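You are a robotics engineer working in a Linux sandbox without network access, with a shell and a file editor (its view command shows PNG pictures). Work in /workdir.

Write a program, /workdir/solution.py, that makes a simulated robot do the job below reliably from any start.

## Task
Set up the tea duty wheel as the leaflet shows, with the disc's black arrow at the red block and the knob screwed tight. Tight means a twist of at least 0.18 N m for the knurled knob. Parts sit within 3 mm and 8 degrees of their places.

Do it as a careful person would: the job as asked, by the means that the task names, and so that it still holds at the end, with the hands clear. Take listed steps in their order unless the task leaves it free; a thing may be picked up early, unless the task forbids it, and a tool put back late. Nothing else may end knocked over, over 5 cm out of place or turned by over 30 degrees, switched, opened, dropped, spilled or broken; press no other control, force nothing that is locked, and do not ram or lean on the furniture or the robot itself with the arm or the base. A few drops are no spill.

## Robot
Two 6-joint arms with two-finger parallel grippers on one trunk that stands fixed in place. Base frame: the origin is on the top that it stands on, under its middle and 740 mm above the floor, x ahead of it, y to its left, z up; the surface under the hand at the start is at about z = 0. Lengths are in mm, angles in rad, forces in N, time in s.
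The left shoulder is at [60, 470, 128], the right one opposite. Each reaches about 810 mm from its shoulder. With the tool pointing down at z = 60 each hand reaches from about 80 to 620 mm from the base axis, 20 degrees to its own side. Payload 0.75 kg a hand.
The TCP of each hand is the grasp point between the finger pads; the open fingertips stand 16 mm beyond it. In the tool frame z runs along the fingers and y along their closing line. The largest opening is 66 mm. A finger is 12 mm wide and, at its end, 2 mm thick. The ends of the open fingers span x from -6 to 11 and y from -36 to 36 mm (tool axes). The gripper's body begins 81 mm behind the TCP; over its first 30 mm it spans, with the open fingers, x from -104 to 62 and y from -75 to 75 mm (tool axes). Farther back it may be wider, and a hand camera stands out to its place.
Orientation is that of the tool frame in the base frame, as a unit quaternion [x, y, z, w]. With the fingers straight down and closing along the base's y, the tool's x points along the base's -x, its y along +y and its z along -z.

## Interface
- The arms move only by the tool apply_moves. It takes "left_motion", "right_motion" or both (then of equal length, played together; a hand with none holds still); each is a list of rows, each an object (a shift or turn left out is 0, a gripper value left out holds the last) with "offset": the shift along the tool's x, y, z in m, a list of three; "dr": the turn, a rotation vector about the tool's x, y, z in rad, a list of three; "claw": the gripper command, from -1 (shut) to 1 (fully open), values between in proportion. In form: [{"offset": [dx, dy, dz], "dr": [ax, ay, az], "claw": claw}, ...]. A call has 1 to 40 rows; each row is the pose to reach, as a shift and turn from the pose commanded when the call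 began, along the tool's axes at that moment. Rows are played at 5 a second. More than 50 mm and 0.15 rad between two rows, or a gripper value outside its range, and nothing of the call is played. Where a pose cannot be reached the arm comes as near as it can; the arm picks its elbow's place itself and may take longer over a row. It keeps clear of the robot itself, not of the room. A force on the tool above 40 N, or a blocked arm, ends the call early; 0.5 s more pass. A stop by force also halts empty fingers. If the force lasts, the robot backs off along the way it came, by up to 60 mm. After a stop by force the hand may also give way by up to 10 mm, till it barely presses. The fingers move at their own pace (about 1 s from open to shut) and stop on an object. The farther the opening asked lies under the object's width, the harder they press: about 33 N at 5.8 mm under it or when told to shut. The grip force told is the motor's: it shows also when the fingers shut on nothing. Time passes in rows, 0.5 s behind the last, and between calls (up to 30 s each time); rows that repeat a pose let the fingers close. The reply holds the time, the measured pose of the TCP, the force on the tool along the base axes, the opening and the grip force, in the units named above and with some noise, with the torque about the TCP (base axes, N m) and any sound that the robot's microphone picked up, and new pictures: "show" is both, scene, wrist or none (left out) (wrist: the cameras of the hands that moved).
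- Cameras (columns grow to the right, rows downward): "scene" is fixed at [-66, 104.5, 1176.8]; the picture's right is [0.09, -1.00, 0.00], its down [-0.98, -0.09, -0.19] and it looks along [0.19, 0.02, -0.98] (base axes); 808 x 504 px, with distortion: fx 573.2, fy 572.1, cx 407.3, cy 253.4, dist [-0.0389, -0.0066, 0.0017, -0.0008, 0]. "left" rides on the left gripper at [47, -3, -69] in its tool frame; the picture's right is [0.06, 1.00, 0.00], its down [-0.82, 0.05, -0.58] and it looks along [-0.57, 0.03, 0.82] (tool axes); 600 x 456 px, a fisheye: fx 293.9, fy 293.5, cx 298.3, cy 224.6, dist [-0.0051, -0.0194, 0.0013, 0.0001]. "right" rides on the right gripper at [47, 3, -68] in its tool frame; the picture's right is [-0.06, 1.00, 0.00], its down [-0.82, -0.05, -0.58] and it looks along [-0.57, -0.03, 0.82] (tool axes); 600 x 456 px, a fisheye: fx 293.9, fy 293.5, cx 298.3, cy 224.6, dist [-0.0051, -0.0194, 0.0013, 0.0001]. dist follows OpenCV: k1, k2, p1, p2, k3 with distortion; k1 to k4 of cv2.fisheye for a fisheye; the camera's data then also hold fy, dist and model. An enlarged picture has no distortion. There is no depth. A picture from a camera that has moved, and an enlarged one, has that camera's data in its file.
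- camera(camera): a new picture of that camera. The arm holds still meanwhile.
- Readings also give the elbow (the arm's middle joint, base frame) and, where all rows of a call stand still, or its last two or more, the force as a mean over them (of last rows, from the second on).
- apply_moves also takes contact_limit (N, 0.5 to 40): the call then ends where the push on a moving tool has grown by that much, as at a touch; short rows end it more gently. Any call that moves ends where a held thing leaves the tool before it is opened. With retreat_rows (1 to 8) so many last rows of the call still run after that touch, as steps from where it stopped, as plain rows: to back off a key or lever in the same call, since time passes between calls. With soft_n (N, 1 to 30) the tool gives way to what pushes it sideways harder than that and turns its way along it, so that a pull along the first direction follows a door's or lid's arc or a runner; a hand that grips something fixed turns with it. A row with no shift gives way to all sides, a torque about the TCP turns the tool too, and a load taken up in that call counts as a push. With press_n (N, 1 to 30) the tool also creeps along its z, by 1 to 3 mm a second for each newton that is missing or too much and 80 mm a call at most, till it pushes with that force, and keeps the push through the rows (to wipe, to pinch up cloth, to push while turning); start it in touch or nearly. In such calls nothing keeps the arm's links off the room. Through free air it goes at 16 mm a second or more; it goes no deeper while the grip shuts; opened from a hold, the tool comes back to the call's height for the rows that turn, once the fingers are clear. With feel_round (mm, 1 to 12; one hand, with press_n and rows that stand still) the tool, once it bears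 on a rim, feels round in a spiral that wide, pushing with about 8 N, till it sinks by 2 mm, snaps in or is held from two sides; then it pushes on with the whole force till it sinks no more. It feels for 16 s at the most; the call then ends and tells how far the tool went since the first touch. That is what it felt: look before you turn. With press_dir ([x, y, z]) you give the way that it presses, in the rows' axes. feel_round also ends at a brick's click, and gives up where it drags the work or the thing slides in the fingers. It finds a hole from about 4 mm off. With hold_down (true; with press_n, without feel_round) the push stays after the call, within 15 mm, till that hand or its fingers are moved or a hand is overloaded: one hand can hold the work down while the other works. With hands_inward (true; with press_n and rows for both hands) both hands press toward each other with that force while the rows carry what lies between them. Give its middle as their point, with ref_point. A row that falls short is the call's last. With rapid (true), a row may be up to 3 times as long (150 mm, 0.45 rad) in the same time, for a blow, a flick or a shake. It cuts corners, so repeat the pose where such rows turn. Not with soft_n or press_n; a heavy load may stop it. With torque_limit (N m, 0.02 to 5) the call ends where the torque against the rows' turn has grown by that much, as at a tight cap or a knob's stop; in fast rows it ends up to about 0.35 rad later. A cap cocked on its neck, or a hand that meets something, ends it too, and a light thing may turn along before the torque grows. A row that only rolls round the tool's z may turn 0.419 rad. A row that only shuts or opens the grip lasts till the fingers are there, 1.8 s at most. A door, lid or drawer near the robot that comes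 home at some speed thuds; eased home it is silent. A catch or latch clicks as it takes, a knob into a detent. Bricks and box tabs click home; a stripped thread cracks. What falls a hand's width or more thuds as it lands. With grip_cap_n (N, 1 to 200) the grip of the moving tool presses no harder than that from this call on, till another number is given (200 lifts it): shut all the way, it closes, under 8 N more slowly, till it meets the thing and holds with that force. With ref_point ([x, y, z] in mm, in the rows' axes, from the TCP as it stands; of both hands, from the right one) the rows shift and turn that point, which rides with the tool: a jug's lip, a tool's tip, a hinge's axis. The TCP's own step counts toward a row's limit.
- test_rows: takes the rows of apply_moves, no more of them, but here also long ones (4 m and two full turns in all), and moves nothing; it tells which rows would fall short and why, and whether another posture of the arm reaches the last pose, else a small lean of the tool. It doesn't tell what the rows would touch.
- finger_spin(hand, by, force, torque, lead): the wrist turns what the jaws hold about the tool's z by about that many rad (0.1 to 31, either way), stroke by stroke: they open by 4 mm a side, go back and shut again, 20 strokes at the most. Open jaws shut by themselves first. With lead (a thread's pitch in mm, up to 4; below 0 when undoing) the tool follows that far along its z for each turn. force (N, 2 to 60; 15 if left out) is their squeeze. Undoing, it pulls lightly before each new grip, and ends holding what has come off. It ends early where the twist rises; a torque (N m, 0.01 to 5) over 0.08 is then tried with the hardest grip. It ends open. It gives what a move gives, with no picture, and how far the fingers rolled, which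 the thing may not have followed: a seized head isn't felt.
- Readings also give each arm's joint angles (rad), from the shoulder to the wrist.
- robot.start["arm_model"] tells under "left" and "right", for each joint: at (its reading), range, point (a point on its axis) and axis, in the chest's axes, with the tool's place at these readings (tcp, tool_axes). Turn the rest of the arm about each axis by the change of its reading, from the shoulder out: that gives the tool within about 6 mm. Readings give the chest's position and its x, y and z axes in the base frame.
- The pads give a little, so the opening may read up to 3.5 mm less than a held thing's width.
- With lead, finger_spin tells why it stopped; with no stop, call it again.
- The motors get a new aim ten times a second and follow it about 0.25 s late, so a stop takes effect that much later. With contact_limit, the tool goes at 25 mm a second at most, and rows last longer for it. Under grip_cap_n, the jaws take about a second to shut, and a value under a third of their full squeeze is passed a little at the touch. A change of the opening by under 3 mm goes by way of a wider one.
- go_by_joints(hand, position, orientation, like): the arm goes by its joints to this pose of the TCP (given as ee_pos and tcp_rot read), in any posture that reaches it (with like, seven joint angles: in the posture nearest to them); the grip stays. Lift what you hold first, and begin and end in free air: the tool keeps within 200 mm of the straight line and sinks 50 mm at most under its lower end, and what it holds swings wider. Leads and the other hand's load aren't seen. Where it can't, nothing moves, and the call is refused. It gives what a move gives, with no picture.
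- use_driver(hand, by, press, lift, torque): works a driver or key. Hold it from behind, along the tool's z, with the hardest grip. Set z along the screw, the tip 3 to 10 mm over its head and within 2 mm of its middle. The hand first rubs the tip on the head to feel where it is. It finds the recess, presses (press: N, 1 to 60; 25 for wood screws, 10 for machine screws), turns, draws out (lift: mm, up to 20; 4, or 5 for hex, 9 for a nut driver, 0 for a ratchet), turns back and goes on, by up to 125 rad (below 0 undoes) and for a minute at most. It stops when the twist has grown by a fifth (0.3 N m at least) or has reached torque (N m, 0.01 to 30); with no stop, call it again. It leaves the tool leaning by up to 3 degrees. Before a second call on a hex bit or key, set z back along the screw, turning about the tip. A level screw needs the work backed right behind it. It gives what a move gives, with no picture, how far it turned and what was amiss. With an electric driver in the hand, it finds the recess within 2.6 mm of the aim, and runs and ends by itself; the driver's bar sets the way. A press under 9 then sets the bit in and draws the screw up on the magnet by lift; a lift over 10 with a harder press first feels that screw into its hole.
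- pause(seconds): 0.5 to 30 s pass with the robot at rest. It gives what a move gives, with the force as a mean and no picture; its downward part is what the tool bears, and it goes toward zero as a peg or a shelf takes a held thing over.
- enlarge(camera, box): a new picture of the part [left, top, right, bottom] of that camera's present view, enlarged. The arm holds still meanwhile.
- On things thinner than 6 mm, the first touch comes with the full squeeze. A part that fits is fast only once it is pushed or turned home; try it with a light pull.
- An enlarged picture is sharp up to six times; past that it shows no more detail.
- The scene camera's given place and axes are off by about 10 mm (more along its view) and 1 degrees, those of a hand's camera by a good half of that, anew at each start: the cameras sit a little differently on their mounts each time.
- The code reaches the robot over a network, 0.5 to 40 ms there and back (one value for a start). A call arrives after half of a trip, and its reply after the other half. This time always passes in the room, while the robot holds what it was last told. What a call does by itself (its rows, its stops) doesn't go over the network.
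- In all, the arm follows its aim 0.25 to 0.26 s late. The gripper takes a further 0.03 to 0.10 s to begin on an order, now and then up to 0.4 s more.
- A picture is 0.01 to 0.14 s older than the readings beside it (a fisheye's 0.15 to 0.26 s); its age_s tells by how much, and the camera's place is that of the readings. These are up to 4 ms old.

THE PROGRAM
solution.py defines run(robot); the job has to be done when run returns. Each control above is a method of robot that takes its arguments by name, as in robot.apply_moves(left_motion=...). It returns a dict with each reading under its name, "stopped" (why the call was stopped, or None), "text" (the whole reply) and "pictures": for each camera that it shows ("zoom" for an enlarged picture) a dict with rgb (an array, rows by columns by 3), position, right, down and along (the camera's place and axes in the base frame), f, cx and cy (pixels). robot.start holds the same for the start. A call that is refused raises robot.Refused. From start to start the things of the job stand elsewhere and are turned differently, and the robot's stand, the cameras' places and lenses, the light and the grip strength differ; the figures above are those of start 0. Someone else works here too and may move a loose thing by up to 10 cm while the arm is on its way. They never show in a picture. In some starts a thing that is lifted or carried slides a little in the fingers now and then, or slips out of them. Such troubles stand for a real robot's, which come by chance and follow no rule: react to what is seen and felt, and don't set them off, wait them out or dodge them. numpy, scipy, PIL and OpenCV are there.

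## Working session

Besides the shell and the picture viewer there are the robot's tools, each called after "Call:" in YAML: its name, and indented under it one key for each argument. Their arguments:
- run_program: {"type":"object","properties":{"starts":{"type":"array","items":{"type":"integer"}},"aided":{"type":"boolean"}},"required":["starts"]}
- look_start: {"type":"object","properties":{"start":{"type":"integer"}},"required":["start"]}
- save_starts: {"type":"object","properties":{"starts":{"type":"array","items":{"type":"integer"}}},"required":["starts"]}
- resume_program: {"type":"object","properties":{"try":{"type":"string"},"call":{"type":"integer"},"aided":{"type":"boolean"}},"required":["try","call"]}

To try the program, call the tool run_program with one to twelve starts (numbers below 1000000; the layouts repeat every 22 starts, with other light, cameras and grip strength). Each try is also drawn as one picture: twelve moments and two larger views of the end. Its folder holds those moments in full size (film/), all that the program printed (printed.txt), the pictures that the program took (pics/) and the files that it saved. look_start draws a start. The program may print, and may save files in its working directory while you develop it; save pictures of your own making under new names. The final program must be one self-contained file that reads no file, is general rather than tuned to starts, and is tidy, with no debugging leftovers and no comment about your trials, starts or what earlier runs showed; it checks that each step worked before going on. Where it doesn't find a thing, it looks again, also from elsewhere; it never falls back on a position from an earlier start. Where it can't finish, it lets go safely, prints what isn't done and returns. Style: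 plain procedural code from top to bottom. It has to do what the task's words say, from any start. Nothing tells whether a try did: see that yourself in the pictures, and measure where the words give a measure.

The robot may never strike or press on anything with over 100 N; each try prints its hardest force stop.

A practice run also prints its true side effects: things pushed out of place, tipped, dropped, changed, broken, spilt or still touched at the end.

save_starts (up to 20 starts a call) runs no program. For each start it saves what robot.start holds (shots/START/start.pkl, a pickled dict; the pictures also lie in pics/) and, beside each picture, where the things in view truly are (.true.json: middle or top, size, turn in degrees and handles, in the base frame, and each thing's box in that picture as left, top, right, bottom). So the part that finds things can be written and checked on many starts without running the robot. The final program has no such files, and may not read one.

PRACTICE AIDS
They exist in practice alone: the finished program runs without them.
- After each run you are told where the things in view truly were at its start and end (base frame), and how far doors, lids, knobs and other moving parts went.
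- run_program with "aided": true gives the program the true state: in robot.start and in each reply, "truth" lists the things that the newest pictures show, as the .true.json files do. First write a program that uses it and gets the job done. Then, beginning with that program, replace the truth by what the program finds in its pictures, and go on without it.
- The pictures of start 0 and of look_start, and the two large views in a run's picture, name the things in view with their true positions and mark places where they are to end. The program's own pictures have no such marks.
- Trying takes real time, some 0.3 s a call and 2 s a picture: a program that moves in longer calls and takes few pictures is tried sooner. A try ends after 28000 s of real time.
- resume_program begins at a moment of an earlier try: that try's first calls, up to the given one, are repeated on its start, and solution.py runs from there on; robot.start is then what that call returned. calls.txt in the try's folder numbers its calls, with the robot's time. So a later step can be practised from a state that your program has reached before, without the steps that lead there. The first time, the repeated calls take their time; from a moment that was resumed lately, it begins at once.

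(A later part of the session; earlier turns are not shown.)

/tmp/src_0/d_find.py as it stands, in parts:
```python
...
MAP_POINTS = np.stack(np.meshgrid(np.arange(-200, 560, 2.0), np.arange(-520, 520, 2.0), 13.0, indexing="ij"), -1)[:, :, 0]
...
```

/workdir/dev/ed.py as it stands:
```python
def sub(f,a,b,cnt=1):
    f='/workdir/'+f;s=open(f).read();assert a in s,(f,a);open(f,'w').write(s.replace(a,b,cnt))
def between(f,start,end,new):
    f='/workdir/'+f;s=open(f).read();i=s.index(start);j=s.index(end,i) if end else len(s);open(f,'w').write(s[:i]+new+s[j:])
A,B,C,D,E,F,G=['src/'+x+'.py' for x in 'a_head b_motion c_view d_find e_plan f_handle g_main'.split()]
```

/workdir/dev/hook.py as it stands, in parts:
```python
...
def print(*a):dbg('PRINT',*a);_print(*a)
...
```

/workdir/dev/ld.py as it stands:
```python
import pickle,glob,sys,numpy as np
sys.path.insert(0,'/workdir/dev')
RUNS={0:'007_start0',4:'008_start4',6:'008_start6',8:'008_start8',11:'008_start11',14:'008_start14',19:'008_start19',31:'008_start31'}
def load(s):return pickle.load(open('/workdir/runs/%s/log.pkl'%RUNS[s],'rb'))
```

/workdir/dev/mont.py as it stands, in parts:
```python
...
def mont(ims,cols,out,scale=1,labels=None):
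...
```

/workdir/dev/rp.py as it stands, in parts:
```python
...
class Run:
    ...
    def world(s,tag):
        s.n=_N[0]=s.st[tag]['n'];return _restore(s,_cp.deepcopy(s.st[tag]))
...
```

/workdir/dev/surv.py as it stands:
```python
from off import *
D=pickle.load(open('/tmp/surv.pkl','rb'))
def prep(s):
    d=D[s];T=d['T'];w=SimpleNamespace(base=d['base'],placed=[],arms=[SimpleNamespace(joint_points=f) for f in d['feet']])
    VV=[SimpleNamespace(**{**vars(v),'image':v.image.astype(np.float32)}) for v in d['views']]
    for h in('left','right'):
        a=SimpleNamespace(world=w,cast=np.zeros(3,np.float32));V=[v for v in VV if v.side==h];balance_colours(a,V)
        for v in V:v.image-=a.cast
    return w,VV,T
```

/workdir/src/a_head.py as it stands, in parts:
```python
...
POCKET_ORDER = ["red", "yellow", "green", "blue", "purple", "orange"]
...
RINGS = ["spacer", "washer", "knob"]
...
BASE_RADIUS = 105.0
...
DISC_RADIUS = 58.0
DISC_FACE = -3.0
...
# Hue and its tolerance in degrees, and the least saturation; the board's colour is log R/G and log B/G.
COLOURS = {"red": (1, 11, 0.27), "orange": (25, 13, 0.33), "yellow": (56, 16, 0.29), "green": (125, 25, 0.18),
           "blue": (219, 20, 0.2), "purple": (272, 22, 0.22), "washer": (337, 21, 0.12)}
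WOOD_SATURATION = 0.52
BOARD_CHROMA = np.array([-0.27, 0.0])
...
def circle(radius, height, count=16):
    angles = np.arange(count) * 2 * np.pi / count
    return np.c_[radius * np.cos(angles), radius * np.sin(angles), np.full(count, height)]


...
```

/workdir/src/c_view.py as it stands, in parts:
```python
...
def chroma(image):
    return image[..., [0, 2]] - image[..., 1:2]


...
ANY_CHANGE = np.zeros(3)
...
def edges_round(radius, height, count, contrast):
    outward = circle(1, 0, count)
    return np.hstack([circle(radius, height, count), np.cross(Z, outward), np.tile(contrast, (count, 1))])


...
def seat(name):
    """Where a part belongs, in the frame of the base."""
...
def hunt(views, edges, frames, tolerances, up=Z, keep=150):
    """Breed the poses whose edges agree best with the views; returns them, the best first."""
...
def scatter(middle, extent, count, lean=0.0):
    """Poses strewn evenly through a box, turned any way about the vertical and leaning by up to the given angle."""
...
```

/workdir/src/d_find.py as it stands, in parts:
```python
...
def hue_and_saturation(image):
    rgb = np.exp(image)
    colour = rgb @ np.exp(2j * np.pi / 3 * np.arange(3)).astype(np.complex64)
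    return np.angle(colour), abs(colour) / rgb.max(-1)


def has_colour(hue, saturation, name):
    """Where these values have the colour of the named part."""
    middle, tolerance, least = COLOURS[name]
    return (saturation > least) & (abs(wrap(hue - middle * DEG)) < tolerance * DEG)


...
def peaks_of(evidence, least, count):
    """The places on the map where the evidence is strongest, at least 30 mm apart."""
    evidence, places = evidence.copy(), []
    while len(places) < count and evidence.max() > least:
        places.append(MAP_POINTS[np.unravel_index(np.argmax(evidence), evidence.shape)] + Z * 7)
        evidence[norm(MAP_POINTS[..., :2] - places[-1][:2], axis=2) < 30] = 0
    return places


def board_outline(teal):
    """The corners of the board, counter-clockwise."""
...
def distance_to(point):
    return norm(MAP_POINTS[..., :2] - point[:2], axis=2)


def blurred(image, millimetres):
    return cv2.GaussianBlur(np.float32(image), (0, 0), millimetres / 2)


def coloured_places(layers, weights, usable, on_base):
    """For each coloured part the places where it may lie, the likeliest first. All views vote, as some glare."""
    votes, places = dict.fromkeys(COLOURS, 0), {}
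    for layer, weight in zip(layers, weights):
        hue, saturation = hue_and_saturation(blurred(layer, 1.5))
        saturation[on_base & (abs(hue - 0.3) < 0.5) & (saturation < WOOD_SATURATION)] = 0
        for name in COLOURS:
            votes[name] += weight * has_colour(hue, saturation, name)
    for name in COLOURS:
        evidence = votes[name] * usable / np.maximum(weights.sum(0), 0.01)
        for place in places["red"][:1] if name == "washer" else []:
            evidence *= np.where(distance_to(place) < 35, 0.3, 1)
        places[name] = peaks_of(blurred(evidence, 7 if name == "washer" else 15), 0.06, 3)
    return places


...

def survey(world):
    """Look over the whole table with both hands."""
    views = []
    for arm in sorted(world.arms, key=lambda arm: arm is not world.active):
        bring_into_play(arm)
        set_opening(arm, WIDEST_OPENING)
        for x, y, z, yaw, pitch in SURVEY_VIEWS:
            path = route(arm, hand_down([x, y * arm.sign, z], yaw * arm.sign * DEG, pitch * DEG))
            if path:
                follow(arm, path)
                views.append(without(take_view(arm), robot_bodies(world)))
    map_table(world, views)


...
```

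View /tmp/m.png

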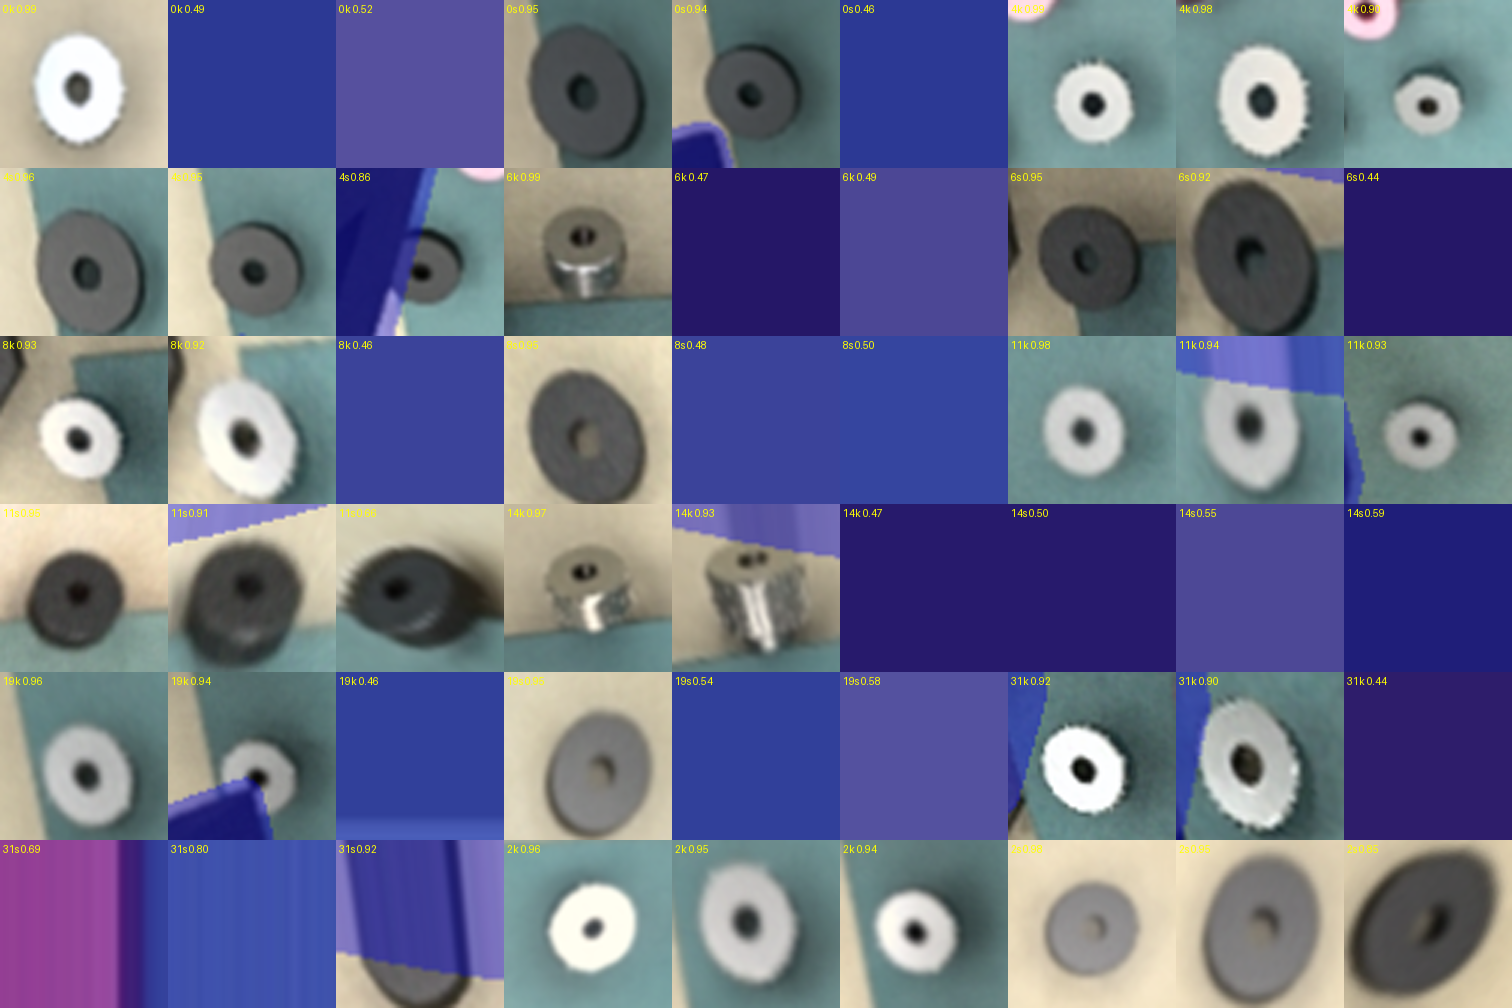

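```bash
cd /workdir && ./py - <<'E'
from ed import *
between(D,'def coloured_places','def survey','''def steps_outward(layer, inner, outer):
    """Per cell and direction, how the colour changes from an inner circle round the cell to an outer one."""
    def at(offset):
        return cv2.warpAffine(layer, np.c_[np.eye(2), offset[1::-1] / 2], layer.shape[1::-1], borderMode=cv2.BORDER_REPLICATE)
    return np.array([at(outer * direction) - at(inner * direction) for direction in circle(1, 0, 10)])


def signs_of_parts(layer, on_base):
    """Per part, how much each cell of a view from above looks like it: by colour, as a grey ring, or as a dark hole."""
    layer = blurred(layer, 1.2)
    hue, saturation = hue_and_saturation(layer)
    wood = on_base & (abs(hue - 0.3) < 0.5) & (saturation < WOOD_SATURATION)
    signs = {name: blurred(has_colour(hue, saturation, name) & ~wood, 7 if name == "washer" else 15) for name in COLOURS}
    hole = np.sort(steps_outward(layer.mean(2), 0, 8), 0)[1].clip(0, 1)
    outward = steps_outward(layer, 10.5, 22)
    ring = np.sort(np.maximum(outward.mean(3), 0) + norm(chroma(outward), axis=3), 0)[1].clip(0, 0.5) * 2
    signs["knob"] = hole * np.clip(1 - 3 * sum(signs.values()), 0.1, 1)
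    signs["spacer"] = ring * np.clip(2 - 8 * blurred(saturation, 7), 0, 1) * (1 - blurred(hole, 2))
    for name in ("knob", "spacer"):
        signs[name] = blurred(cv2.dilate(signs[name], np.ones((5, 5))), 3)
    return signs


def map_table(world, views):
    """Note the board's outline, its free room, and where the loose parts seem to be. All views vote, as some glare."""
    layers, weights = map(np.array, zip(*map(from_above, views)))
    mosaic, seen = np.take_along_axis(layers, weights.argmax(0)[None, ..., None], 0)[0], weights.any(0)
    teal = np.uint8((norm(chroma(blurred(mosaic, 2)) - BOARD_CHROMA, axis=2) < 0.14) & seen)
    world.board = board_outline(teal)
    world.free_board = 2 * cv2.distanceTransform(cv2.medianBlur(teal, 5), cv2.DIST_L2, 5)
    usable = seen & (MAP_POINTS[..., 0] < world.board[:, 0].max() - 5)
    usable &= np.minimum(*(distance_to(arm.joint_points[0]) for arm in world.arms)) < 620
    for name in world.placed:
        usable &= distance_to((world.base @ seat(name))[:3, 3]) > (34 if name in POCKET_ORDER else 0)
    on_base = distance_to(world.base[:3, 3]) < BASE_RADIUS + 15
    signs = [signs_of_parts(layer, on_base) for layer in layers]
    weights = np.array([cv2.erode(weight, np.ones((5, 5))) for weight in weights]) ** 2
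    weights *= usable / np.maximum(weights.sum(0), 0.01)
    rim = edges_round(DISC_RADIUS, DISC_FACE, 40, ANY_CHANGE)
    disc = hunt(views, rim, scatter(np.array([180, 0, 22]), [300, 440, 20], 60000), (5, 3, 2))[0][:3, 3]
    places, claimed = {"disc": [disc]}, distance_to(disc) < DISC_RADIUS + 5
    for name in POCKET_ORDER + RINGS:
        evidence = sum(weight * sign[name] for weight, sign in zip(weights, signs))
        places[name] = peaks_of(evidence * np.where(claimed & (name in RINGS), 0.2, 1), 0.04, 4)
        for place in places[name][:1]:
            claimed |= distance_to(place) < (30 if name in POCKET_ORDER else 16)
    world.places = {name: [] if name in world.placed else spots for name, spots in places.items()}


''')
sub(D,'''        places.append(MAP_POINTS[np.unravel_index(np.argmax(evidence), evidence.shape)] + Z * 7)
        evidence[norm(MAP_POINTS[..., :2] - places[-1][:2], axis=2) < 30] = 0''','''        places.append(MAP_POINTS[np.unravel_index(np.argmax(evidence), evidence.shape)] + Z * 7)
        evidence[distance_to(places[-1]) < 40] = 0''')
sub(D,'at least 30 mm apart','well apart')
E
cat > /tmp/t.py <<'E'
exec(open('/workdir/dev/surv.py').read())
_p=peaks_of;EV=[]
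def peaks_of(e,l,c):
    r=_p(e,l,c);EV.append([e[int((p[0]+200)/2),int((p[1]+520)/2)] for p in r]);return r
for s in D:
    w,V,T=prep(s);t=time.time();EV.clear();map_table(w,V);P=w.places
    print(s,round(time.time()-t,1),int(norm(P['disc'][0][:2]-T['disc']['centre'][:2])),' | '.join(n[:3]+' '+' '.join('%d(%.2f)'%(norm(p[:2]-T[n]['centre'][:2]),e) for p,e in zip(P[n][:2],ev)) for n,ev in zip(POCKET_ORDER+RINGS,EV)))
E
./py /tmp/t.py
```

```text
0 7.9 2 
4 8.9 5 
6 8.4 3 
8 9.6 3 
11 8.4 2 
14 8.2 1 
19 9.2 7 
31 9.0 3 
2 15.5 1 
```

```bash
cd /workdir && sed -i 's/^for s in D:/import off;off.peaks_of=peaks_of\nfor s in D:/' /tmp/t.py && ./py /tmp/t.py
```

```text
0 8.8 2 red 3(0.41) 41(0.11) | yel 4(0.61) 36(0.13) | gre 0(0.39) 40(0.11) | blu 2(0.54) 39(0.08) | pur 2(0.51) 39(0.14) | ora 3(0.48) 41(0.11) | spa 4(0.80) 139(0.33) | was 4(0.72) | kno 2(0.96) 266(0.63)
4 8.4 5 red 2(0.42) 41(0.12) | yel 2(0.67) 307(0.64) | gre 5(0.51) 39(0.20) | blu 16(0.13) 24(0.08) | pur 5(0.60) 43(0.16) | ora 2(0.53) 42(0.15) | spa 3(0.80) 62(0.44) | was 5(0.42) | kno 8(0.87) 358(0.70)
6 8.7 3 red 5(0.42) 43(0.11) | yel 7(0.48) 33(0.11) | gre 6(0.47) 44(0.16) | blu 8(0.46) 37(0.13) | pur 8(0.52) 37(0.18) | ora 5(0.53) 43(0.15) | spa 5(0.99) 50(0.68) | was 4(0.65) 646(0.09) | kno 5(0.91) 316(0.63)
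8 9.2 3 red 13(0.27) 27(0.18) | yel 6(0.58) 34(0.10) | gre 4(0.44) 36(0.12) | blu 5(0.45) 34(0.12) | pur 5(0.53) 34(0.12) | ora 4(0.42) 36(0.11) | spa 7(1.00) 111(0.40) | was 20(0.17) | kno 6(0.93) 431(0.63)
11 9.0 2 red 17(0.22) 23(0.09) | yel 3(0.57) 38(0.10) | gre 5(0.38) 44(0.10) | blu 7(0.43) 36(0.10) | pur 2(0.64) 41(0.15) | ora 4(0.59) 36(0.14) | spa 7(0.99) 198(0.37) | was 475(0.41) 13(0.40) | kno 5(0.83) 387(0.65)
14 9.4 1 red 1(0.46) 41(0.10) | yel 1(0.72) 39(0.14) | gre 4(0.43) 40(0.13) | blu 1(0.45) 39(0.16) | pur 4(0.56) 37(0.17) | ora 4(0.50) 44(0.12) | spa 184(0.49) 275(0.36) | was 2(0.77) | kno 312(0.63) 333(0.62)
19 7.9 7 red 14(0.25) 26(0.08) | yel 14(0.27) 34(0.05) | gre 7(0.41) 39(0.09) | blu 8(0.68) 42(0.16) | pur 6(0.55) 39(0.13) | ora 16(0.46) 30(0.16) | spa 8(0.99) 216(0.42) | was 7(0.74) | kno 6(0.95) 433(0.65)
31 7.4 3 red 11(0.46) 46(0.12) | yel 1(0.33) 39(0.10) | gre 1(0.41) 40(0.15) | blu 3(0.50) 39(0.20) | pur 3(0.50) 37(0.12) | ora 5(0.55) 40(0.13) | spa 543(0.45) 497(0.26) | was 4(0.75) | kno 285(0.75) 298(0.73)
2 12.9 1 red 6(0.43) 43(0.12) | yel 388(1.00) 398(1.00) | gre 11(0.47) 47(0.14) | blu 6(0.47) 42(0.17) | pur 8(0.47) 46(0.14) | ora 6(0.45) 38(0.10) | spa 6(0.96) 206(0.38) | was 5(0.74) | kno 3(0.77) 424(0.58)
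```

```bash
cd /workdir && ./py - <<'E'
from ed import *
sub(A,'"red": (1, 11, 0.27)','"red": (1, 11, 0.18)')
sub(A,'"blue": (219, 20, 0.2)','"blue": (217, 25, 0.17)')
E
cat > /tmp/t.py <<'E'
exec(open('/workdir/dev/surv.py').read())
_p=peaks_of;EV=[]
def peaks_of(e,l,c):
    EV.append(e);return _p(e,l,c)
import off;off.peaks_of=peaks_of
ims=[]
for s,names in((2,['yellow']),(4,['yellow']),(14,['knob']),(31,['knob'])):
    w,V,T=prep(s);EV.clear();map_table(w,V)
    layers, weights = map(np.array, zip(*map(from_above, V)));m=np.take_along_axis(layers, weights.argmax(0)[None, ..., None], 0)[0]
    im=np.clip(np.exp(m)-8,0,255).astype(np.uint8)
    for n in names:
        for p in w.places[n]:cv2.circle(im,(int((p[1]+520)/2),int((p[0]+200)/2)),10,(255,0,0),1)
        ims+=[im[::-1,::-1].copy(),np.uint8(np.clip(EV[(POCKET_ORDER+RINGS).index(n)],0,1)*255)[::-1,::-1].copy()]
mont(ims,4,'/tmp/m.png',.9)
E
./py /tmp/t.py
```

```text
(no output)
```

View /tmp/m.png

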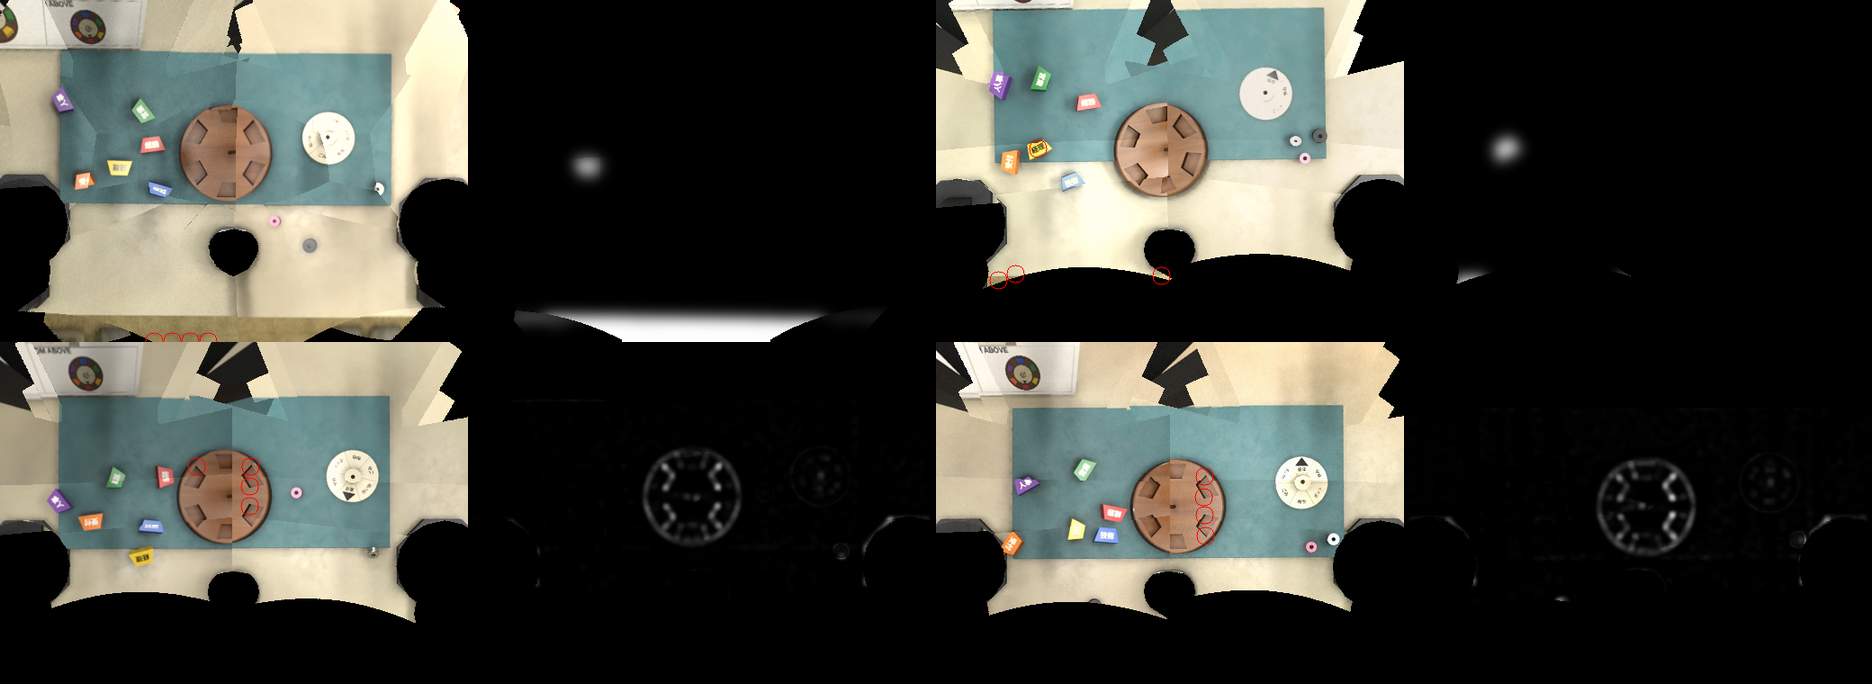

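```bash
cd /workdir && ./py - <<'E'
from ed import *
sub(D,'''    signs = {name: blurred(has_colour(hue, saturation, name) & ~wood, 7 if name == "washer" else 15) for name in COLOURS}
    hole = np.sort(steps_outward(layer.mean(2), 0, 8), 0)[1].clip(0, 1)''','''    signs = {}
    for name in COLOURS:
        patch, size = has_colour(hue, saturation, name) & ~wood, 7 if name == "washer" else 15
        signs[name] = np.maximum(blurred(patch, size) - 1.6 * blurred(patch, 3.5 * size), 0)
    hole = steps_outward(layer.mean(2), 0, 8).min(0).clip(0, 1)''')
sub(D,'''    places, claimed = {"disc": [disc]}, distance_to(disc) < DISC_RADIUS + 5
    for name in POCKET_ORDER + RINGS:''','''    places, claimed = {"disc": [disc]}, on_base | (distance_to(disc) < DISC_RADIUS + 5)
    for name in POCKET_ORDER + ["washer", "knob", "spacer"]:''')
sub(D,'np.where(claimed & (name in RINGS), 0.2, 1), 0.04, 4)','np.where(claimed & (name in RINGS), 0.25, 1), 0.03, 4)')
sub(D,'np.clip(1 - 3 * sum(signs.values()), 0.1, 1)','np.clip(1 - 4 * sum(signs.values()), 0.1, 1)')
E
cat > /tmp/t.py <<'E'
exec(open('/workdir/dev/surv.py').read())
_p=peaks_of;EV=[]
def peaks_of(e,l,c):
    r=_p(e,l,c);EV.append([e[int((p[0]+200)/2),int((p[1]+520)/2)] for p in r]);return r
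import off;off.peaks_of=peaks_of
for s in D:
    w,V,T=prep(s);t=time.time();EV.clear();map_table(w,V);P=w.places
    print(s,round(time.time()-t,1),int(norm(P['disc'][0][:2]-T['disc']['centre'][:2])),' | '.join(n[:3]+' '+' '.join('%d(%.2f)'%(norm(p[:2]-T[n]['centre'][:2]),e) for p,e in zip(P[n][:2],ev)) for n,ev in zip(POCKET_ORDER+["washer", "knob", "spacer"],EV)))
E
./py /tmp/t.py
```

```text
0 8.0 2 red 3(0.35) 354(0.08) | yel 4(0.47) | gre 0(0.29) | blu 2(0.44) 219(0.06) | pur 2(0.39) 39(0.04) | ora 3(0.37) 386(0.07) | was 4(0.54) | kno 2(0.95) 148(0.79) | spa 4(0.81) 144(0.24)
4 8.2 5 red 2(0.36) 41(0.03) | yel 2(0.52) 311(0.42) | gre 5(0.38) 39(0.09) | blu 8(0.16) 238(0.06) | pur 5(0.45) 37(0.05) | ora 2(0.40) 359(0.05) | was 5(0.33) | kno 8(0.85) 58(0.83) | spa 3(0.81) 68(0.31)
6 9.1 3 red 5(0.38) 408(0.09) | yel 7(0.37) | gre 6(0.34) 44(0.06) | blu 9(0.35) 267(0.07) | pur 8(0.40) 36(0.08) | ora 5(0.39) 403(0.05) | was 4(0.48) 646(0.07) | kno 5(0.90) 57(0.68) | spa 5(0.99) 55(0.36)
8 8.0 3 red 5(0.29) 366(0.10) | yel 6(0.46) | gre 4(0.33) 36(0.03) | blu 7(0.36) 174(0.07) | pur 5(0.38) | ora 6(0.32) 34(0.04) | was 20(0.07) | kno 6(0.92) 104(0.26) | spa 7(1.00) 102(0.31)
11 8.6 2 red 3(0.29) 468(0.08) | yel 3(0.45) | gre 5(0.28) | blu 7(0.35) 259(0.08) | pur 2(0.49) | ora 4(0.42) 385(0.04) | was 13(0.22) 475(0.06) | kno 5(0.81) 196(0.71) | spa 7(0.99) 203(0.25)
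14 8.6 1 red 1(0.40) | yel 1(0.55) | gre 4(0.32) 40(0.04) | blu 2(0.36) 184(0.07) | pur 4(0.40) 37(0.04) | ora 4(0.38) 358(0.05) | was 2(0.58) | kno 6(0.89) 132(0.22) | spa 189(0.36) 207(0.15)
19 8.7 7 red 8(0.29) | yel 14(0.21) | gre 7(0.30) | blu 8(0.50) 185(0.06) | pur 6(0.42) 37(0.04) | ora 6(0.33) 41(0.04) | was 7(0.56) | kno 6(0.95) 218(0.36) | spa 8(0.99) 213(0.37)
31 9.7 3 red 2(0.37) 40(0.07) | yel 1(0.25) 39(0.03) | gre 1(0.30) 40(0.06) | blu 1(0.38) 41(0.09) | pur 3(0.38) | ora 5(0.40) 416(0.05) | was 4(0.56) | kno 6(0.94) 145(0.21) | spa 539(0.33) 17(0.25)
2 19.2 1 red 9(0.37) 320(0.09) | yel 10(0.44) 364(0.06) | gre 11(0.34) 46(0.05) | blu 6(0.37) 42(0.07) | pur 8(0.36) 46(0.05) | ora 6(0.34) 377(0.03) | was 5(0.56) | kno 3(0.75) 202(0.31) | spa 6(0.96) 194(0.29)
```

```bash
cd /workdir && ./mk
(nohup sh -c 'for i in $(seq 1 240); do echo $(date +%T) $(free -m | sed -n 2p) $(uptime | sed "s/.*load/load/") $(pgrep -fc python); sleep 30; done' > /tmp/mon.txt 2>&1 &)
```

```text
(no output)
```

Call:
run_program:
  starts: [44,45,47,48,50,51,53,55]

```text
start 44: the program ran to its end; ended at 2268 s after 1546 calls; force stops 0; side effects: none; picture: runs/018_start44/film.png
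truly, at the start (base frame, mm): wheel base middle [215.0, 20.0, 43.0], turned -90.0 degrees; red name block middle [264.0, 181.0, 23.0], turned -3.0 degrees; yellow name block middle [150.0, 270.0, 23.0], turned -102.0 degrees; green name block middle [254.0, 244.0, 23.0], turned -48.0 degrees; blue name block middle [76.0, 215.0, 15.0], turned -99.0 degrees; purple name block middle [267.0, 358.0, 23.0], turned 21.0 degrees; orange name block middle [75.0, 310.0, 13.0], turned -80.0 degrees; black spacer middle [152.0, -336.0, 15.0], turned 64.0 degrees; duty disc middle [235.0, -195.0, 19.0], turned 25.0 degrees; pink washer middle [46.0, -96.0, 5.0], turned -94.0 degrees; knurled knob middle [36.0, -250.0, 9.0], turned 178.0 degrees; teal work board middle [270.0, 20.0, 5.0], turned -90.0 degrees; tea duty wheel leaflet middle [543.0, 420.0, 133.0], turned -90.0 degrees
truly, at the end (base frame, mm): wheel base middle [215.0, 20.0, 43.0], turned -90.0 degrees; red name block middle [136.0, 20.0, 30.0], turned -90.0 degrees; yellow name block middle [175.0, -48.0, 30.0], turned -30.0 degrees; green name block middle [254.0, -49.0, 30.0], turned 30.0 degrees; blue name block middle [50.0, 152.0, 15.0], turned -100.0 degrees; purple name block middle [255.0, 89.0, 30.0], turned 150.0 degrees; orange name block middle [176.0, 88.0, 30.0], turned -150.0 degrees; black spacer middle [152.0, -336.0, 15.0], turned 64.0 degrees; duty disc middle [235.0, -195.0, 19.0], turned 25.0 degrees; pink washer middle [46.0, -96.0, 5.0], turned -94.0 degrees; knurled knob middle [36.0, -250.0, 9.0], turned 178.0 degrees; tea duty wheel leaflet middle [543.0, 420.0, 133.0], turned -90.0 degrees
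blue: it is no longer where it was
blue: the left arm stopped: stopped in row 6 (left hand): the held thing left the tool; the commanded pose is now the measured one
blue: it is not to be found
blue: the left arm stopped: stopped in row 6 (left hand): the held thing left the tool; the commanded pose is now the measured one
blue: the left arm stopped: stopped in row 6 (left hand): the held thing left the tool; the commanded pose is now the measured one
blue: the left arm stopped: stopped in row 6 (left hand): the held thing left the tool; the commanded pose is now the measured one
blue: the left arm stopped: stopped in row 6 (left hand): the held thing left the tool; the commanded pose is now the measured one
blue: the left arm stopped: stopped in row 6 (left hand): the held thing left the tool; the commanded pose is now the measured one
blue: the left arm stopped: stopped in row 6 (left hand): the held thing left the tool; the commanded pose is now the measured one
blue: the left arm stopped: stopped in row 6 (left hand): the held thing left the tool; the commanded pose is now the measured one
blue: the left arm stopped: stopped in row 6 (left hand): the held thing left the tool; the commanded pose is now the measured one
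blue: the left arm stopped: stopped in row 6 (left hand): the held thing left the tool; the commanded pose is now the measured one
blue: the left arm stopped: stopped in row 6 (left hand): the held thing left the tool; the commanded pose is now the measured one
blue: the left arm stopped: stopped in row 6 (left hand): the held thing left the tool; the commanded pose is now the measured one
Not done: blue, spacer, disc, washer, knob
calls 1546 wall 2601 cpu 439

start 45: the program ran to its end; ended at 1798 s after 1400 calls; force stops 0; side effects: none; picture: runs/018_start45/film.png
truly, at the start (base frame, mm): wheel base middle [190.0, 24.0, 43.0], turned -178.0 degrees; red name block middle [261.0, 233.0, 23.0], turned 153.0 degrees; yellow name block middle [152.0, 282.0, 23.0], turned 153.0 degrees; green name block middle [318.0, 307.0, 23.0], turned 58.0 degrees; blue name block middle [170.0, 182.0, 23.0], turned 17.0 degrees; purple name block middle [302.0, 380.0, 23.0], turned 142.0 degrees; orange name block middle [217.0, 396.0, 21.0], turned -155.0 degrees; black spacer middle [38.0, -143.0, 5.0], turned -175.0 degrees; duty disc middle [235.0, -195.0, 19.0], turned 25.0 degrees; pink washer middle [109.0, -248.0, 15.0], turned 65.0 degrees; knurled knob middle [215.0, -300.0, 19.0], turned -80.0 degrees; teal work board middle [270.0, 20.0, 5.0], turned -90.0 degrees; tea duty wheel leaflet middle [546.0, 410.0, 133.0], turned -90.0 degrees
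truly, at the end (base frame, mm): wheel base middle [190.0, 24.0, 43.0], turned -178.0 degrees; red name block middle [121.0, 61.0, 30.0], turned -118.0 degrees; yellow name block middle [123.0, -18.0, 30.0], turned -58.0 degrees; green name block middle [193.0, -54.0, 30.0], turned 2.0 degrees; blue name block middle [260.0, -13.0, 30.0], turned 62.0 degrees; purple name block middle [258.0, 66.0, 30.0], turned 122.0 degrees; orange name block middle [187.0, 103.0, 30.0], turned -178.0 degrees; black spacer middle [190.0, 24.0, 31.0], turned 161.0 degrees; duty disc middle [191.0, 24.0, 45.0], turned -118.0 degrees; pink washer middle [109.0, -248.0, 15.0], turned 65.0 degrees; knurled knob middle [215.0, -300.0, 19.0], turned -80.0 degrees; tea duty wheel leaflet middle [546.0, 410.0, 133.0], turned -90.0 degrees
blue: the right hand cannot get at it
disc: the right arm finds no way to where it should go
Not done: disc, washer, knob
calls 1400 wall 2390 cpu 260

start 47: the program ran to its end; ended at 1868 s after 1470 calls; force stops 0; side effects: none; picture: runs/018_start47/film.png
truly, at the start (base frame, mm): wheel base middle [202.0, 27.0, 43.0], turned 97.0 degrees; red name block middle [230.0, 185.0, 23.0], turned -82.0 degrees; yellow name block middle [174.0, 275.0, 23.0], turned -136.0 degrees; green name block middle [284.0, 212.0, 23.0], turned 76.0 degrees; blue name block middle [150.0, 185.0, 23.0], turned -95.0 degrees; purple name block middle [313.0, 301.0, 23.0], turned -131.0 degrees; orange name block middle [177.0, 385.0, 23.0], turned 113.0 degrees; black spacer middle [-15.0, -148.0, 5.0], turned 154.0 degrees; duty disc middle [254.0, -184.0, 19.0], turned 66.0 degrees; pink washer middle [18.0, -75.0, 5.0], turned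 -124.0 degrees; knurled knob middle [185.0, -309.0, 19.0], turned -103.0 degrees; teal work board middle [270.0, 20.0, 5.0], turned -90.0 degrees; tea duty wheel leaflet middle [543.0, 420.0, 133.0], turned -90.0 degrees
truly, at the end (base frame, mm): wheel base middle [202.0, 27.0, 43.0], turned 97.0 degrees; red name block middle [124.0, 17.0, 30.0], turned -83.0 degrees; yellow name block middle [172.0, -46.0, 30.0], turned -23.0 degrees; green name block middle [250.0, -37.0, 30.0], turned 37.0 degrees; blue name block middle [280.0, 37.0, 30.0], turned 97.0 degrees; purple name block middle [233.0, 100.0, 30.0], turned 157.0 degrees; orange name block middle [155.0, 89.0, 30.0], turned -143.0 degrees; black spacer middle [202.0, 26.0, 31.0], turned 115.0 degrees; duty disc middle [202.0, 27.0, 45.0], turned -83.0 degrees; pink washer middle [18.0, -75.0, 5.0], turned -124.0 degrees; knurled knob middle [185.0, -309.0, 19.0], turned -103.0 degrees; tea duty wheel leaflet middle [543.0, 420.0, 133.0], turned -90.0 degrees
orange: the left arm stopped: out of reach
disc: the right arm finds no way to where it should go
Not done: disc, washer, knob
calls 1470 wall 2356 cpu 280

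start 48: the program ran to its end; ended at 1801 s after 1264 calls; force stops 0; side effects: none; picture: runs/018_start48/film.png
truly, at the start (base frame, mm): wheel base middle [223.0, 19.0, 43.0], turned 100.0 degrees; red name block middle [330.0, 185.0, 23.0], turned -82.0 degrees; yellow name block middle [230.0, 290.0, 23.0], turned -65.0 degrees; green name block middle [377.0, 281.0, 23.0], turned 159.0 degrees; blue name block middle [158.0, 220.0, 13.0], turned -68.0 degrees; purple name block middle [367.0, 370.0, 23.0], turned -20.0 degrees; orange name block middle [202.0, 350.0, 23.0], turned -7.0 degrees; black spacer middle [251.0, -334.0, 15.0], turned -85.0 degrees; duty disc middle [346.0, -217.0, 19.0], turned 67.0 degrees; pink washer middle [201.0, -300.0, 15.0], turned 111.0 degrees; knurled knob middle [240.0, -280.0, 19.0], turned -90.0 degrees; teal work board middle [370.0, 20.0, 5.0], turned -90.0 degrees; tea duty wheel leaflet middle [643.0, 420.0, 133.0], turned -90.0 degrees
truly, at the end (base frame, mm): wheel base middle [223.0, 19.0, 43.0], turned 100.0 degrees; red name block middle [145.0, 6.0, 30.0], turned -79.0 degrees; yellow name block middle [195.0, -55.0, 30.0], turned -20.0 degrees; green name block middle [274.0, -41.0, 30.0], turned 39.0 degrees; blue name block middle [300.0, 33.0, 30.0], turned 99.0 degrees; purple name block middle [250.0, 93.0, 30.0], turned 160.0 degrees; orange name block middle [172.0, 79.0, 30.0], turned -140.0 degrees; black spacer middle [222.0, 19.0, 31.0], turned -63.0 degrees; duty disc middle [378.0, -82.0, 19.0], turned 59.0 degrees; pink washer middle [201.0, -300.0, 15.0], turned 111.0 degrees; knurled knob middle [240.0, -280.0, 19.0], turned -90.0 degrees; tea duty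 wheel leaflet middle [643.0, 420.0, 133.0], turned -90.0 degrees
disc: the right arm finds no way to where it should go
disc: the fingers came down on something
disc: the right arm finds no way to where it should go
disc: the right arm finds no way to where it should go
disc: the right arm finds no way to where it should go
disc: the right arm finds no way to where it should go
disc: the right arm finds no way to where it should go
disc: the right arm finds no way to where it should go
disc: the right arm finds no way to where it should go
disc: the right arm finds no way to where it should go
disc: the right arm finds no way to where it should go
disc: the right arm finds no way to where it should go
disc: the right arm finds no way to where it should go
disc: the right arm finds no way to where it should go
Not done: disc, washer, knob
calls 1264 wall 2231 cpu 271

start 50: the program ran to its end; ended at 1214 s after 901 calls; force stops 4, the hardest at 76 N; side effects: none; picture: runs/018_start50/film.png
truly, at the start (base frame, mm): wheel base middle [215.0, 20.0, 43.0], turned -90.0 degrees; red name block middle [230.0, 185.0, 23.0], turned -82.0 degrees; yellow name block middle [171.0, 249.0, 23.0], turned 178.0 degrees; green name block middle [324.0, 249.0, 23.0], turned 127.0 degrees; blue name block middle [108.0, 177.0, 23.0], turned 115.0 degrees; purple name block middle [311.0, 368.0, 23.0], turned 78.0 degrees; orange name block middle [123.0, 346.0, 23.0], turned 114.0 degrees; black spacer middle [104.0, -339.0, 15.0], turned 172.0 degrees; duty disc middle [252.0, -264.0, 19.0], turned -95.0 degrees; pink washer middle [38.0, -176.0, 5.0], turned -37.0 degrees; knurled knob middle [88.0, -289.0, 11.0], turned -32.0 degrees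; tea duty wheel leaflet middle [543.0, 420.0, 133.0], turned -90.0 degrees; teal work board middle [270.0, 20.0, 5.0], turned -90.0 degrees
truly, at the end (base frame, mm): wheel base middle [215.0, 20.0, 43.0], turned -90.0 degrees; red name block middle [136.0, 20.0, 30.0], turned -89.0 degrees; yellow name block middle [176.0, -48.0, 30.0], turned -30.0 degrees; green name block middle [254.0, -49.0, 30.0], turned 30.0 degrees; blue name block middle [295.0, 20.0, 30.0], turned 90.0 degrees; purple name block middle [254.0, 89.0, 30.0], turned 150.0 degrees; orange name block middle [175.0, 89.0, 30.0], turned -150.0 degrees; black spacer middle [104.0, -339.0, 15.0], turned 172.0 degrees; duty disc middle [252.0, -264.0, 19.0], turned -95.0 degrees; pink washer middle [38.0, -176.0, 5.0], turned -37.0 degrees; knurled knob middle [88.0, -289.0, 11.0], turned -32.0 degrees; tea duty wheel leaflet middle [543.0, 420.0, 133.0], turned -90.0 degrees
spacer: the right arm stopped: stopped in row 4 (right hand): the force on the tool passed its limit at 52 N (the readings are from after the stop); the commanded pose is now the measured one
spacer: it is no longer where it was
spacer: it is no longer where it was
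spacer: it is no longer where it was
spacer: the right hand cannot get at it
spacer: the left arm finds no way to where it should go
spacer: the right arm stopped: stopped in row 6 (right hand): the force on the tool passed its limit at 40 N (the readings are from after the stop); the commanded pose is now the measured one
spacer: the fingers came down on something
spacer: the right arm stopped: stopped in row 4 (right hand): the force on the tool passed its limit at 62 N (the readings are from after the stop); the commanded pose is now the measured one
spacer: the right hand cannot get at it
spacer: the left arm finds no way to where it should go
spacer: it is no longer where it was
spacer: it is no longer where it was
spacer: the right hand cannot get at it
Not done: spacer, disc, washer, knob
calls 901 wall 1386 cpu 223

start 51: the program ran to its end; ended at 1825 s after 1572 calls; force stops 0; side effects: none; picture: runs/018_start51/film.png
truly, at the start (base frame, mm): wheel base middle [202.0, -17.0, 43.0], turned 2.0 degrees; red name block middle [244.0, 168.0, 23.0], turned -138.0 degrees; yellow name block middle [212.0, 267.0, 23.0], turned -128.0 degrees; green name block middle [319.0, 274.0, 23.0], turned 110.0 degrees; blue name block middle [172.0, 203.0, 23.0], turned -176.0 degrees; purple name block middle [309.0, 366.0, 23.0], turned 1.0 degrees; orange name block middle [180.0, 403.0, 19.0], turned -128.0 degrees; black spacer middle [33.0, -168.0, 5.0], turned 109.0 degrees; duty disc middle [255.0, -227.0, 19.0], turned -74.0 degrees; pink washer middle [117.0, -170.0, 15.0], turned 16.0 degrees; knurled knob middle [127.0, -301.0, 19.0], turned -42.0 degrees; tea duty wheel leaflet middle [543.0, 420.0, 133.0], turned -90.0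 degrees; teal work board middle [270.0, 20.0, 5.0], turned -90.0 degrees
truly, at the end (base frame, mm): wheel base middle [202.0, -16.0, 43.0], turned 2.0 degrees; red name block middle [133.0, 21.0, 30.0], turned -118.0 degrees; yellow name block middle [134.0, -58.0, 30.0], turned -57.0 degrees; green name block middle [205.0, -95.0, 30.0], turned 2.0 degrees; blue name block middle [272.0, -53.0, 30.0], turned 62.0 degrees; purple name block middle [269.0, 26.0, 30.0], turned 122.0 degrees; orange name block middle [199.0, 62.0, 30.0], turned -178.0 degrees; duty disc middle [202.0, -16.0, 45.0], turned -118.0 degrees; pink washer middle [117.0, -170.0, 15.0], turned 16.0 degrees; knurled knob middle [127.0, -301.0, 19.0], turned -42.0 degrees; tea duty wheel leaflet middle [543.0, 420.0, 133.0], turned -90.0 degrees
green: it cannot be brought to its place as it is held
disc: the right arm stopped: out of reach
Not done: disc, washer, knob
calls 1572 wall 2424 cpu 293

start 53: the program ran to its end; ended at 947 s after 648 calls; force stops 0; side effects: none; picture: runs/018_start53/film.png
truly, at the start (base frame, mm): wheel base middle [190.0, -18.0, 43.0], turned -90.0 degrees; red name block middle [176.0, 132.0, 23.0], turned 79.0 degrees; yellow name block middle [137.0, 209.0, 23.0], turned 169.0 degrees; green name block middle [275.0, 194.0, 23.0], turned -32.0 degrees; blue name block middle [125.0, 147.0, 23.0], turned -95.0 degrees; purple name block middle [240.0, 317.0, 23.0], turned -61.0 degrees; orange name block middle [106.0, 345.0, 23.0], turned 148.0 degrees; black spacer middle [-33.0, 166.0, 5.0], turned -12.0 degrees; duty disc middle [243.0, -292.0, 19.0], turned 90.0 degrees; pink washer middle [100.0, -313.0, 15.0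], turned -66.0 degrees; knurled knob middle [116.0, -358.0, 19.0], turned 159.0 degrees; teal work board middle [245.0, -18.0, 5.0], turned -90.0 degrees; tea duty wheel leaflet middle [543.0, 420.0, 133.0], turned -90.0 degrees
truly, at the end (base frame, mm): wheel base middle [190.0, -18.0, 43.0], turned -90.0 degrees; red name block middle [176.0, 132.0, 23.0], turned 79.0 degrees; yellow name block middle [137.0, 209.0, 23.0], turned 169.0 degrees; green name block middle [248.0, 120.0, 23.0], turned -60.0 degrees; blue name block middle [125.0, 147.0, 23.0], turned -95.0 degrees; purple name block middle [240.0, 317.0, 23.0], turned -61.0 degrees; orange name block middle [106.0, 345.0, 23.0], turned 148.0 degrees; black spacer middle [-33.0, 166.0, 5.0], turned -12.0 degrees; duty disc middle [243.0, -292.0, 19.0], turned 90.0 degrees; pink washer middle [100.0, -313.0, 15.0], turned -66.0 degrees; knurled knob middle [116.0, -358.0, 19.0], turned 159.0 degrees; tea duty wheel leaflet middle [543.0, 420.0, 133.0], turned -90.0 degrees
green: it cannot be brought to its place as it is held
green: it cannot be brought to its place as it is held
green: it cannot be brought to its place as it is held
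green: it cannot be brought to its place as it is held
green: it cannot be brought to its place as it is held
green: it cannot be brought to its place as it is held
green: it cannot be brought to its place as it is held
green: it cannot be brought to its place as it is held
green: it cannot be brought to its place as it is held
green: it cannot be brought to its place as it is held
green: it cannot be brought to its place as it is held
green: it cannot be brought to its place as it is held
green: it cannot be brought to its place as it is held
green: it cannot be brought to its place as it is held
Not done: green, yellow, red, orange, purple, blue, spacer, disc, washer, knob
calls 648 wall 1012 cpu 158

start 55: the program ran to its end; ended at 1760 s after 1384 calls; force stops 0; side effects: none; picture: runs/018_start55/film.png
truly, at the start (base frame, mm): wheel base middle [215.0, 20.0, 43.0], turned -90.0 degrees; red name block middle [230.0, 185.0, 23.0], turned -82.0 degrees; yellow name block middle [138.0, 291.0, 23.0], turned 85.0 degrees; green name block middle [287.0, 208.0, 23.0], turned 101.0 degrees; blue name block middle [66.0, 162.0, 13.0], turned -19.0 degrees; purple name block middle [209.0, 398.0, 20.0], turned -152.0 degrees; orange name block middle [80.0, 310.0, 17.0], turned -102.0 degrees; black spacer middle [95.0, -133.0, 13.0], turned -160.0 degrees; duty disc middle [274.0, -194.0, 19.0], turned 16.0 degrees; pink washer middle [-31.0, -208.0, 5.0], turned -89.0 degrees; knurled knob middle [187.0, -308.0, 19.0], turned -62.0 degrees; teal work board middle [270.0, 20.0, 5.0], turned -90.0 degrees; tea duty wheel leaflet middle [543.0, 420.0, 133.0], turned -90.0 degrees
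truly, at the end (base frame, mm): wheel base middle [215.0, 21.0, 43.0], turned -90.0 degrees; red name block middle [136.0, 21.0, 30.0], turned -90.0 degrees; yellow name block middle [175.0, -48.0, 30.0], turned -30.0 degrees; green name block middle [255.0, -47.0, 30.0], turned 30.0 degrees; blue name block middle [294.0, 20.0, 30.0], turned 90.0 degrees; purple name block middle [254.0, 89.0, 30.0], turned 149.0 degrees; orange name block middle [175.0, 90.0, 30.0], turned -150.0 degrees; black spacer middle [215.0, 20.0, 31.0], turned 112.0 degrees; duty disc middle [215.0, 21.0, 45.0], turned -90.0 degrees; pink washer middle [-31.0, -208.0, 5.0], turned -89.0 degrees; knurled knob middle [187.0, -308.0, 19.0], turned -62.0 degrees; tea duty wheel leaflet middle [543.0, 420.0, 133.0], turned -90.0 degrees
Not done: disc, washer, knob
calls 1384 wall 2235 cpu 256
```

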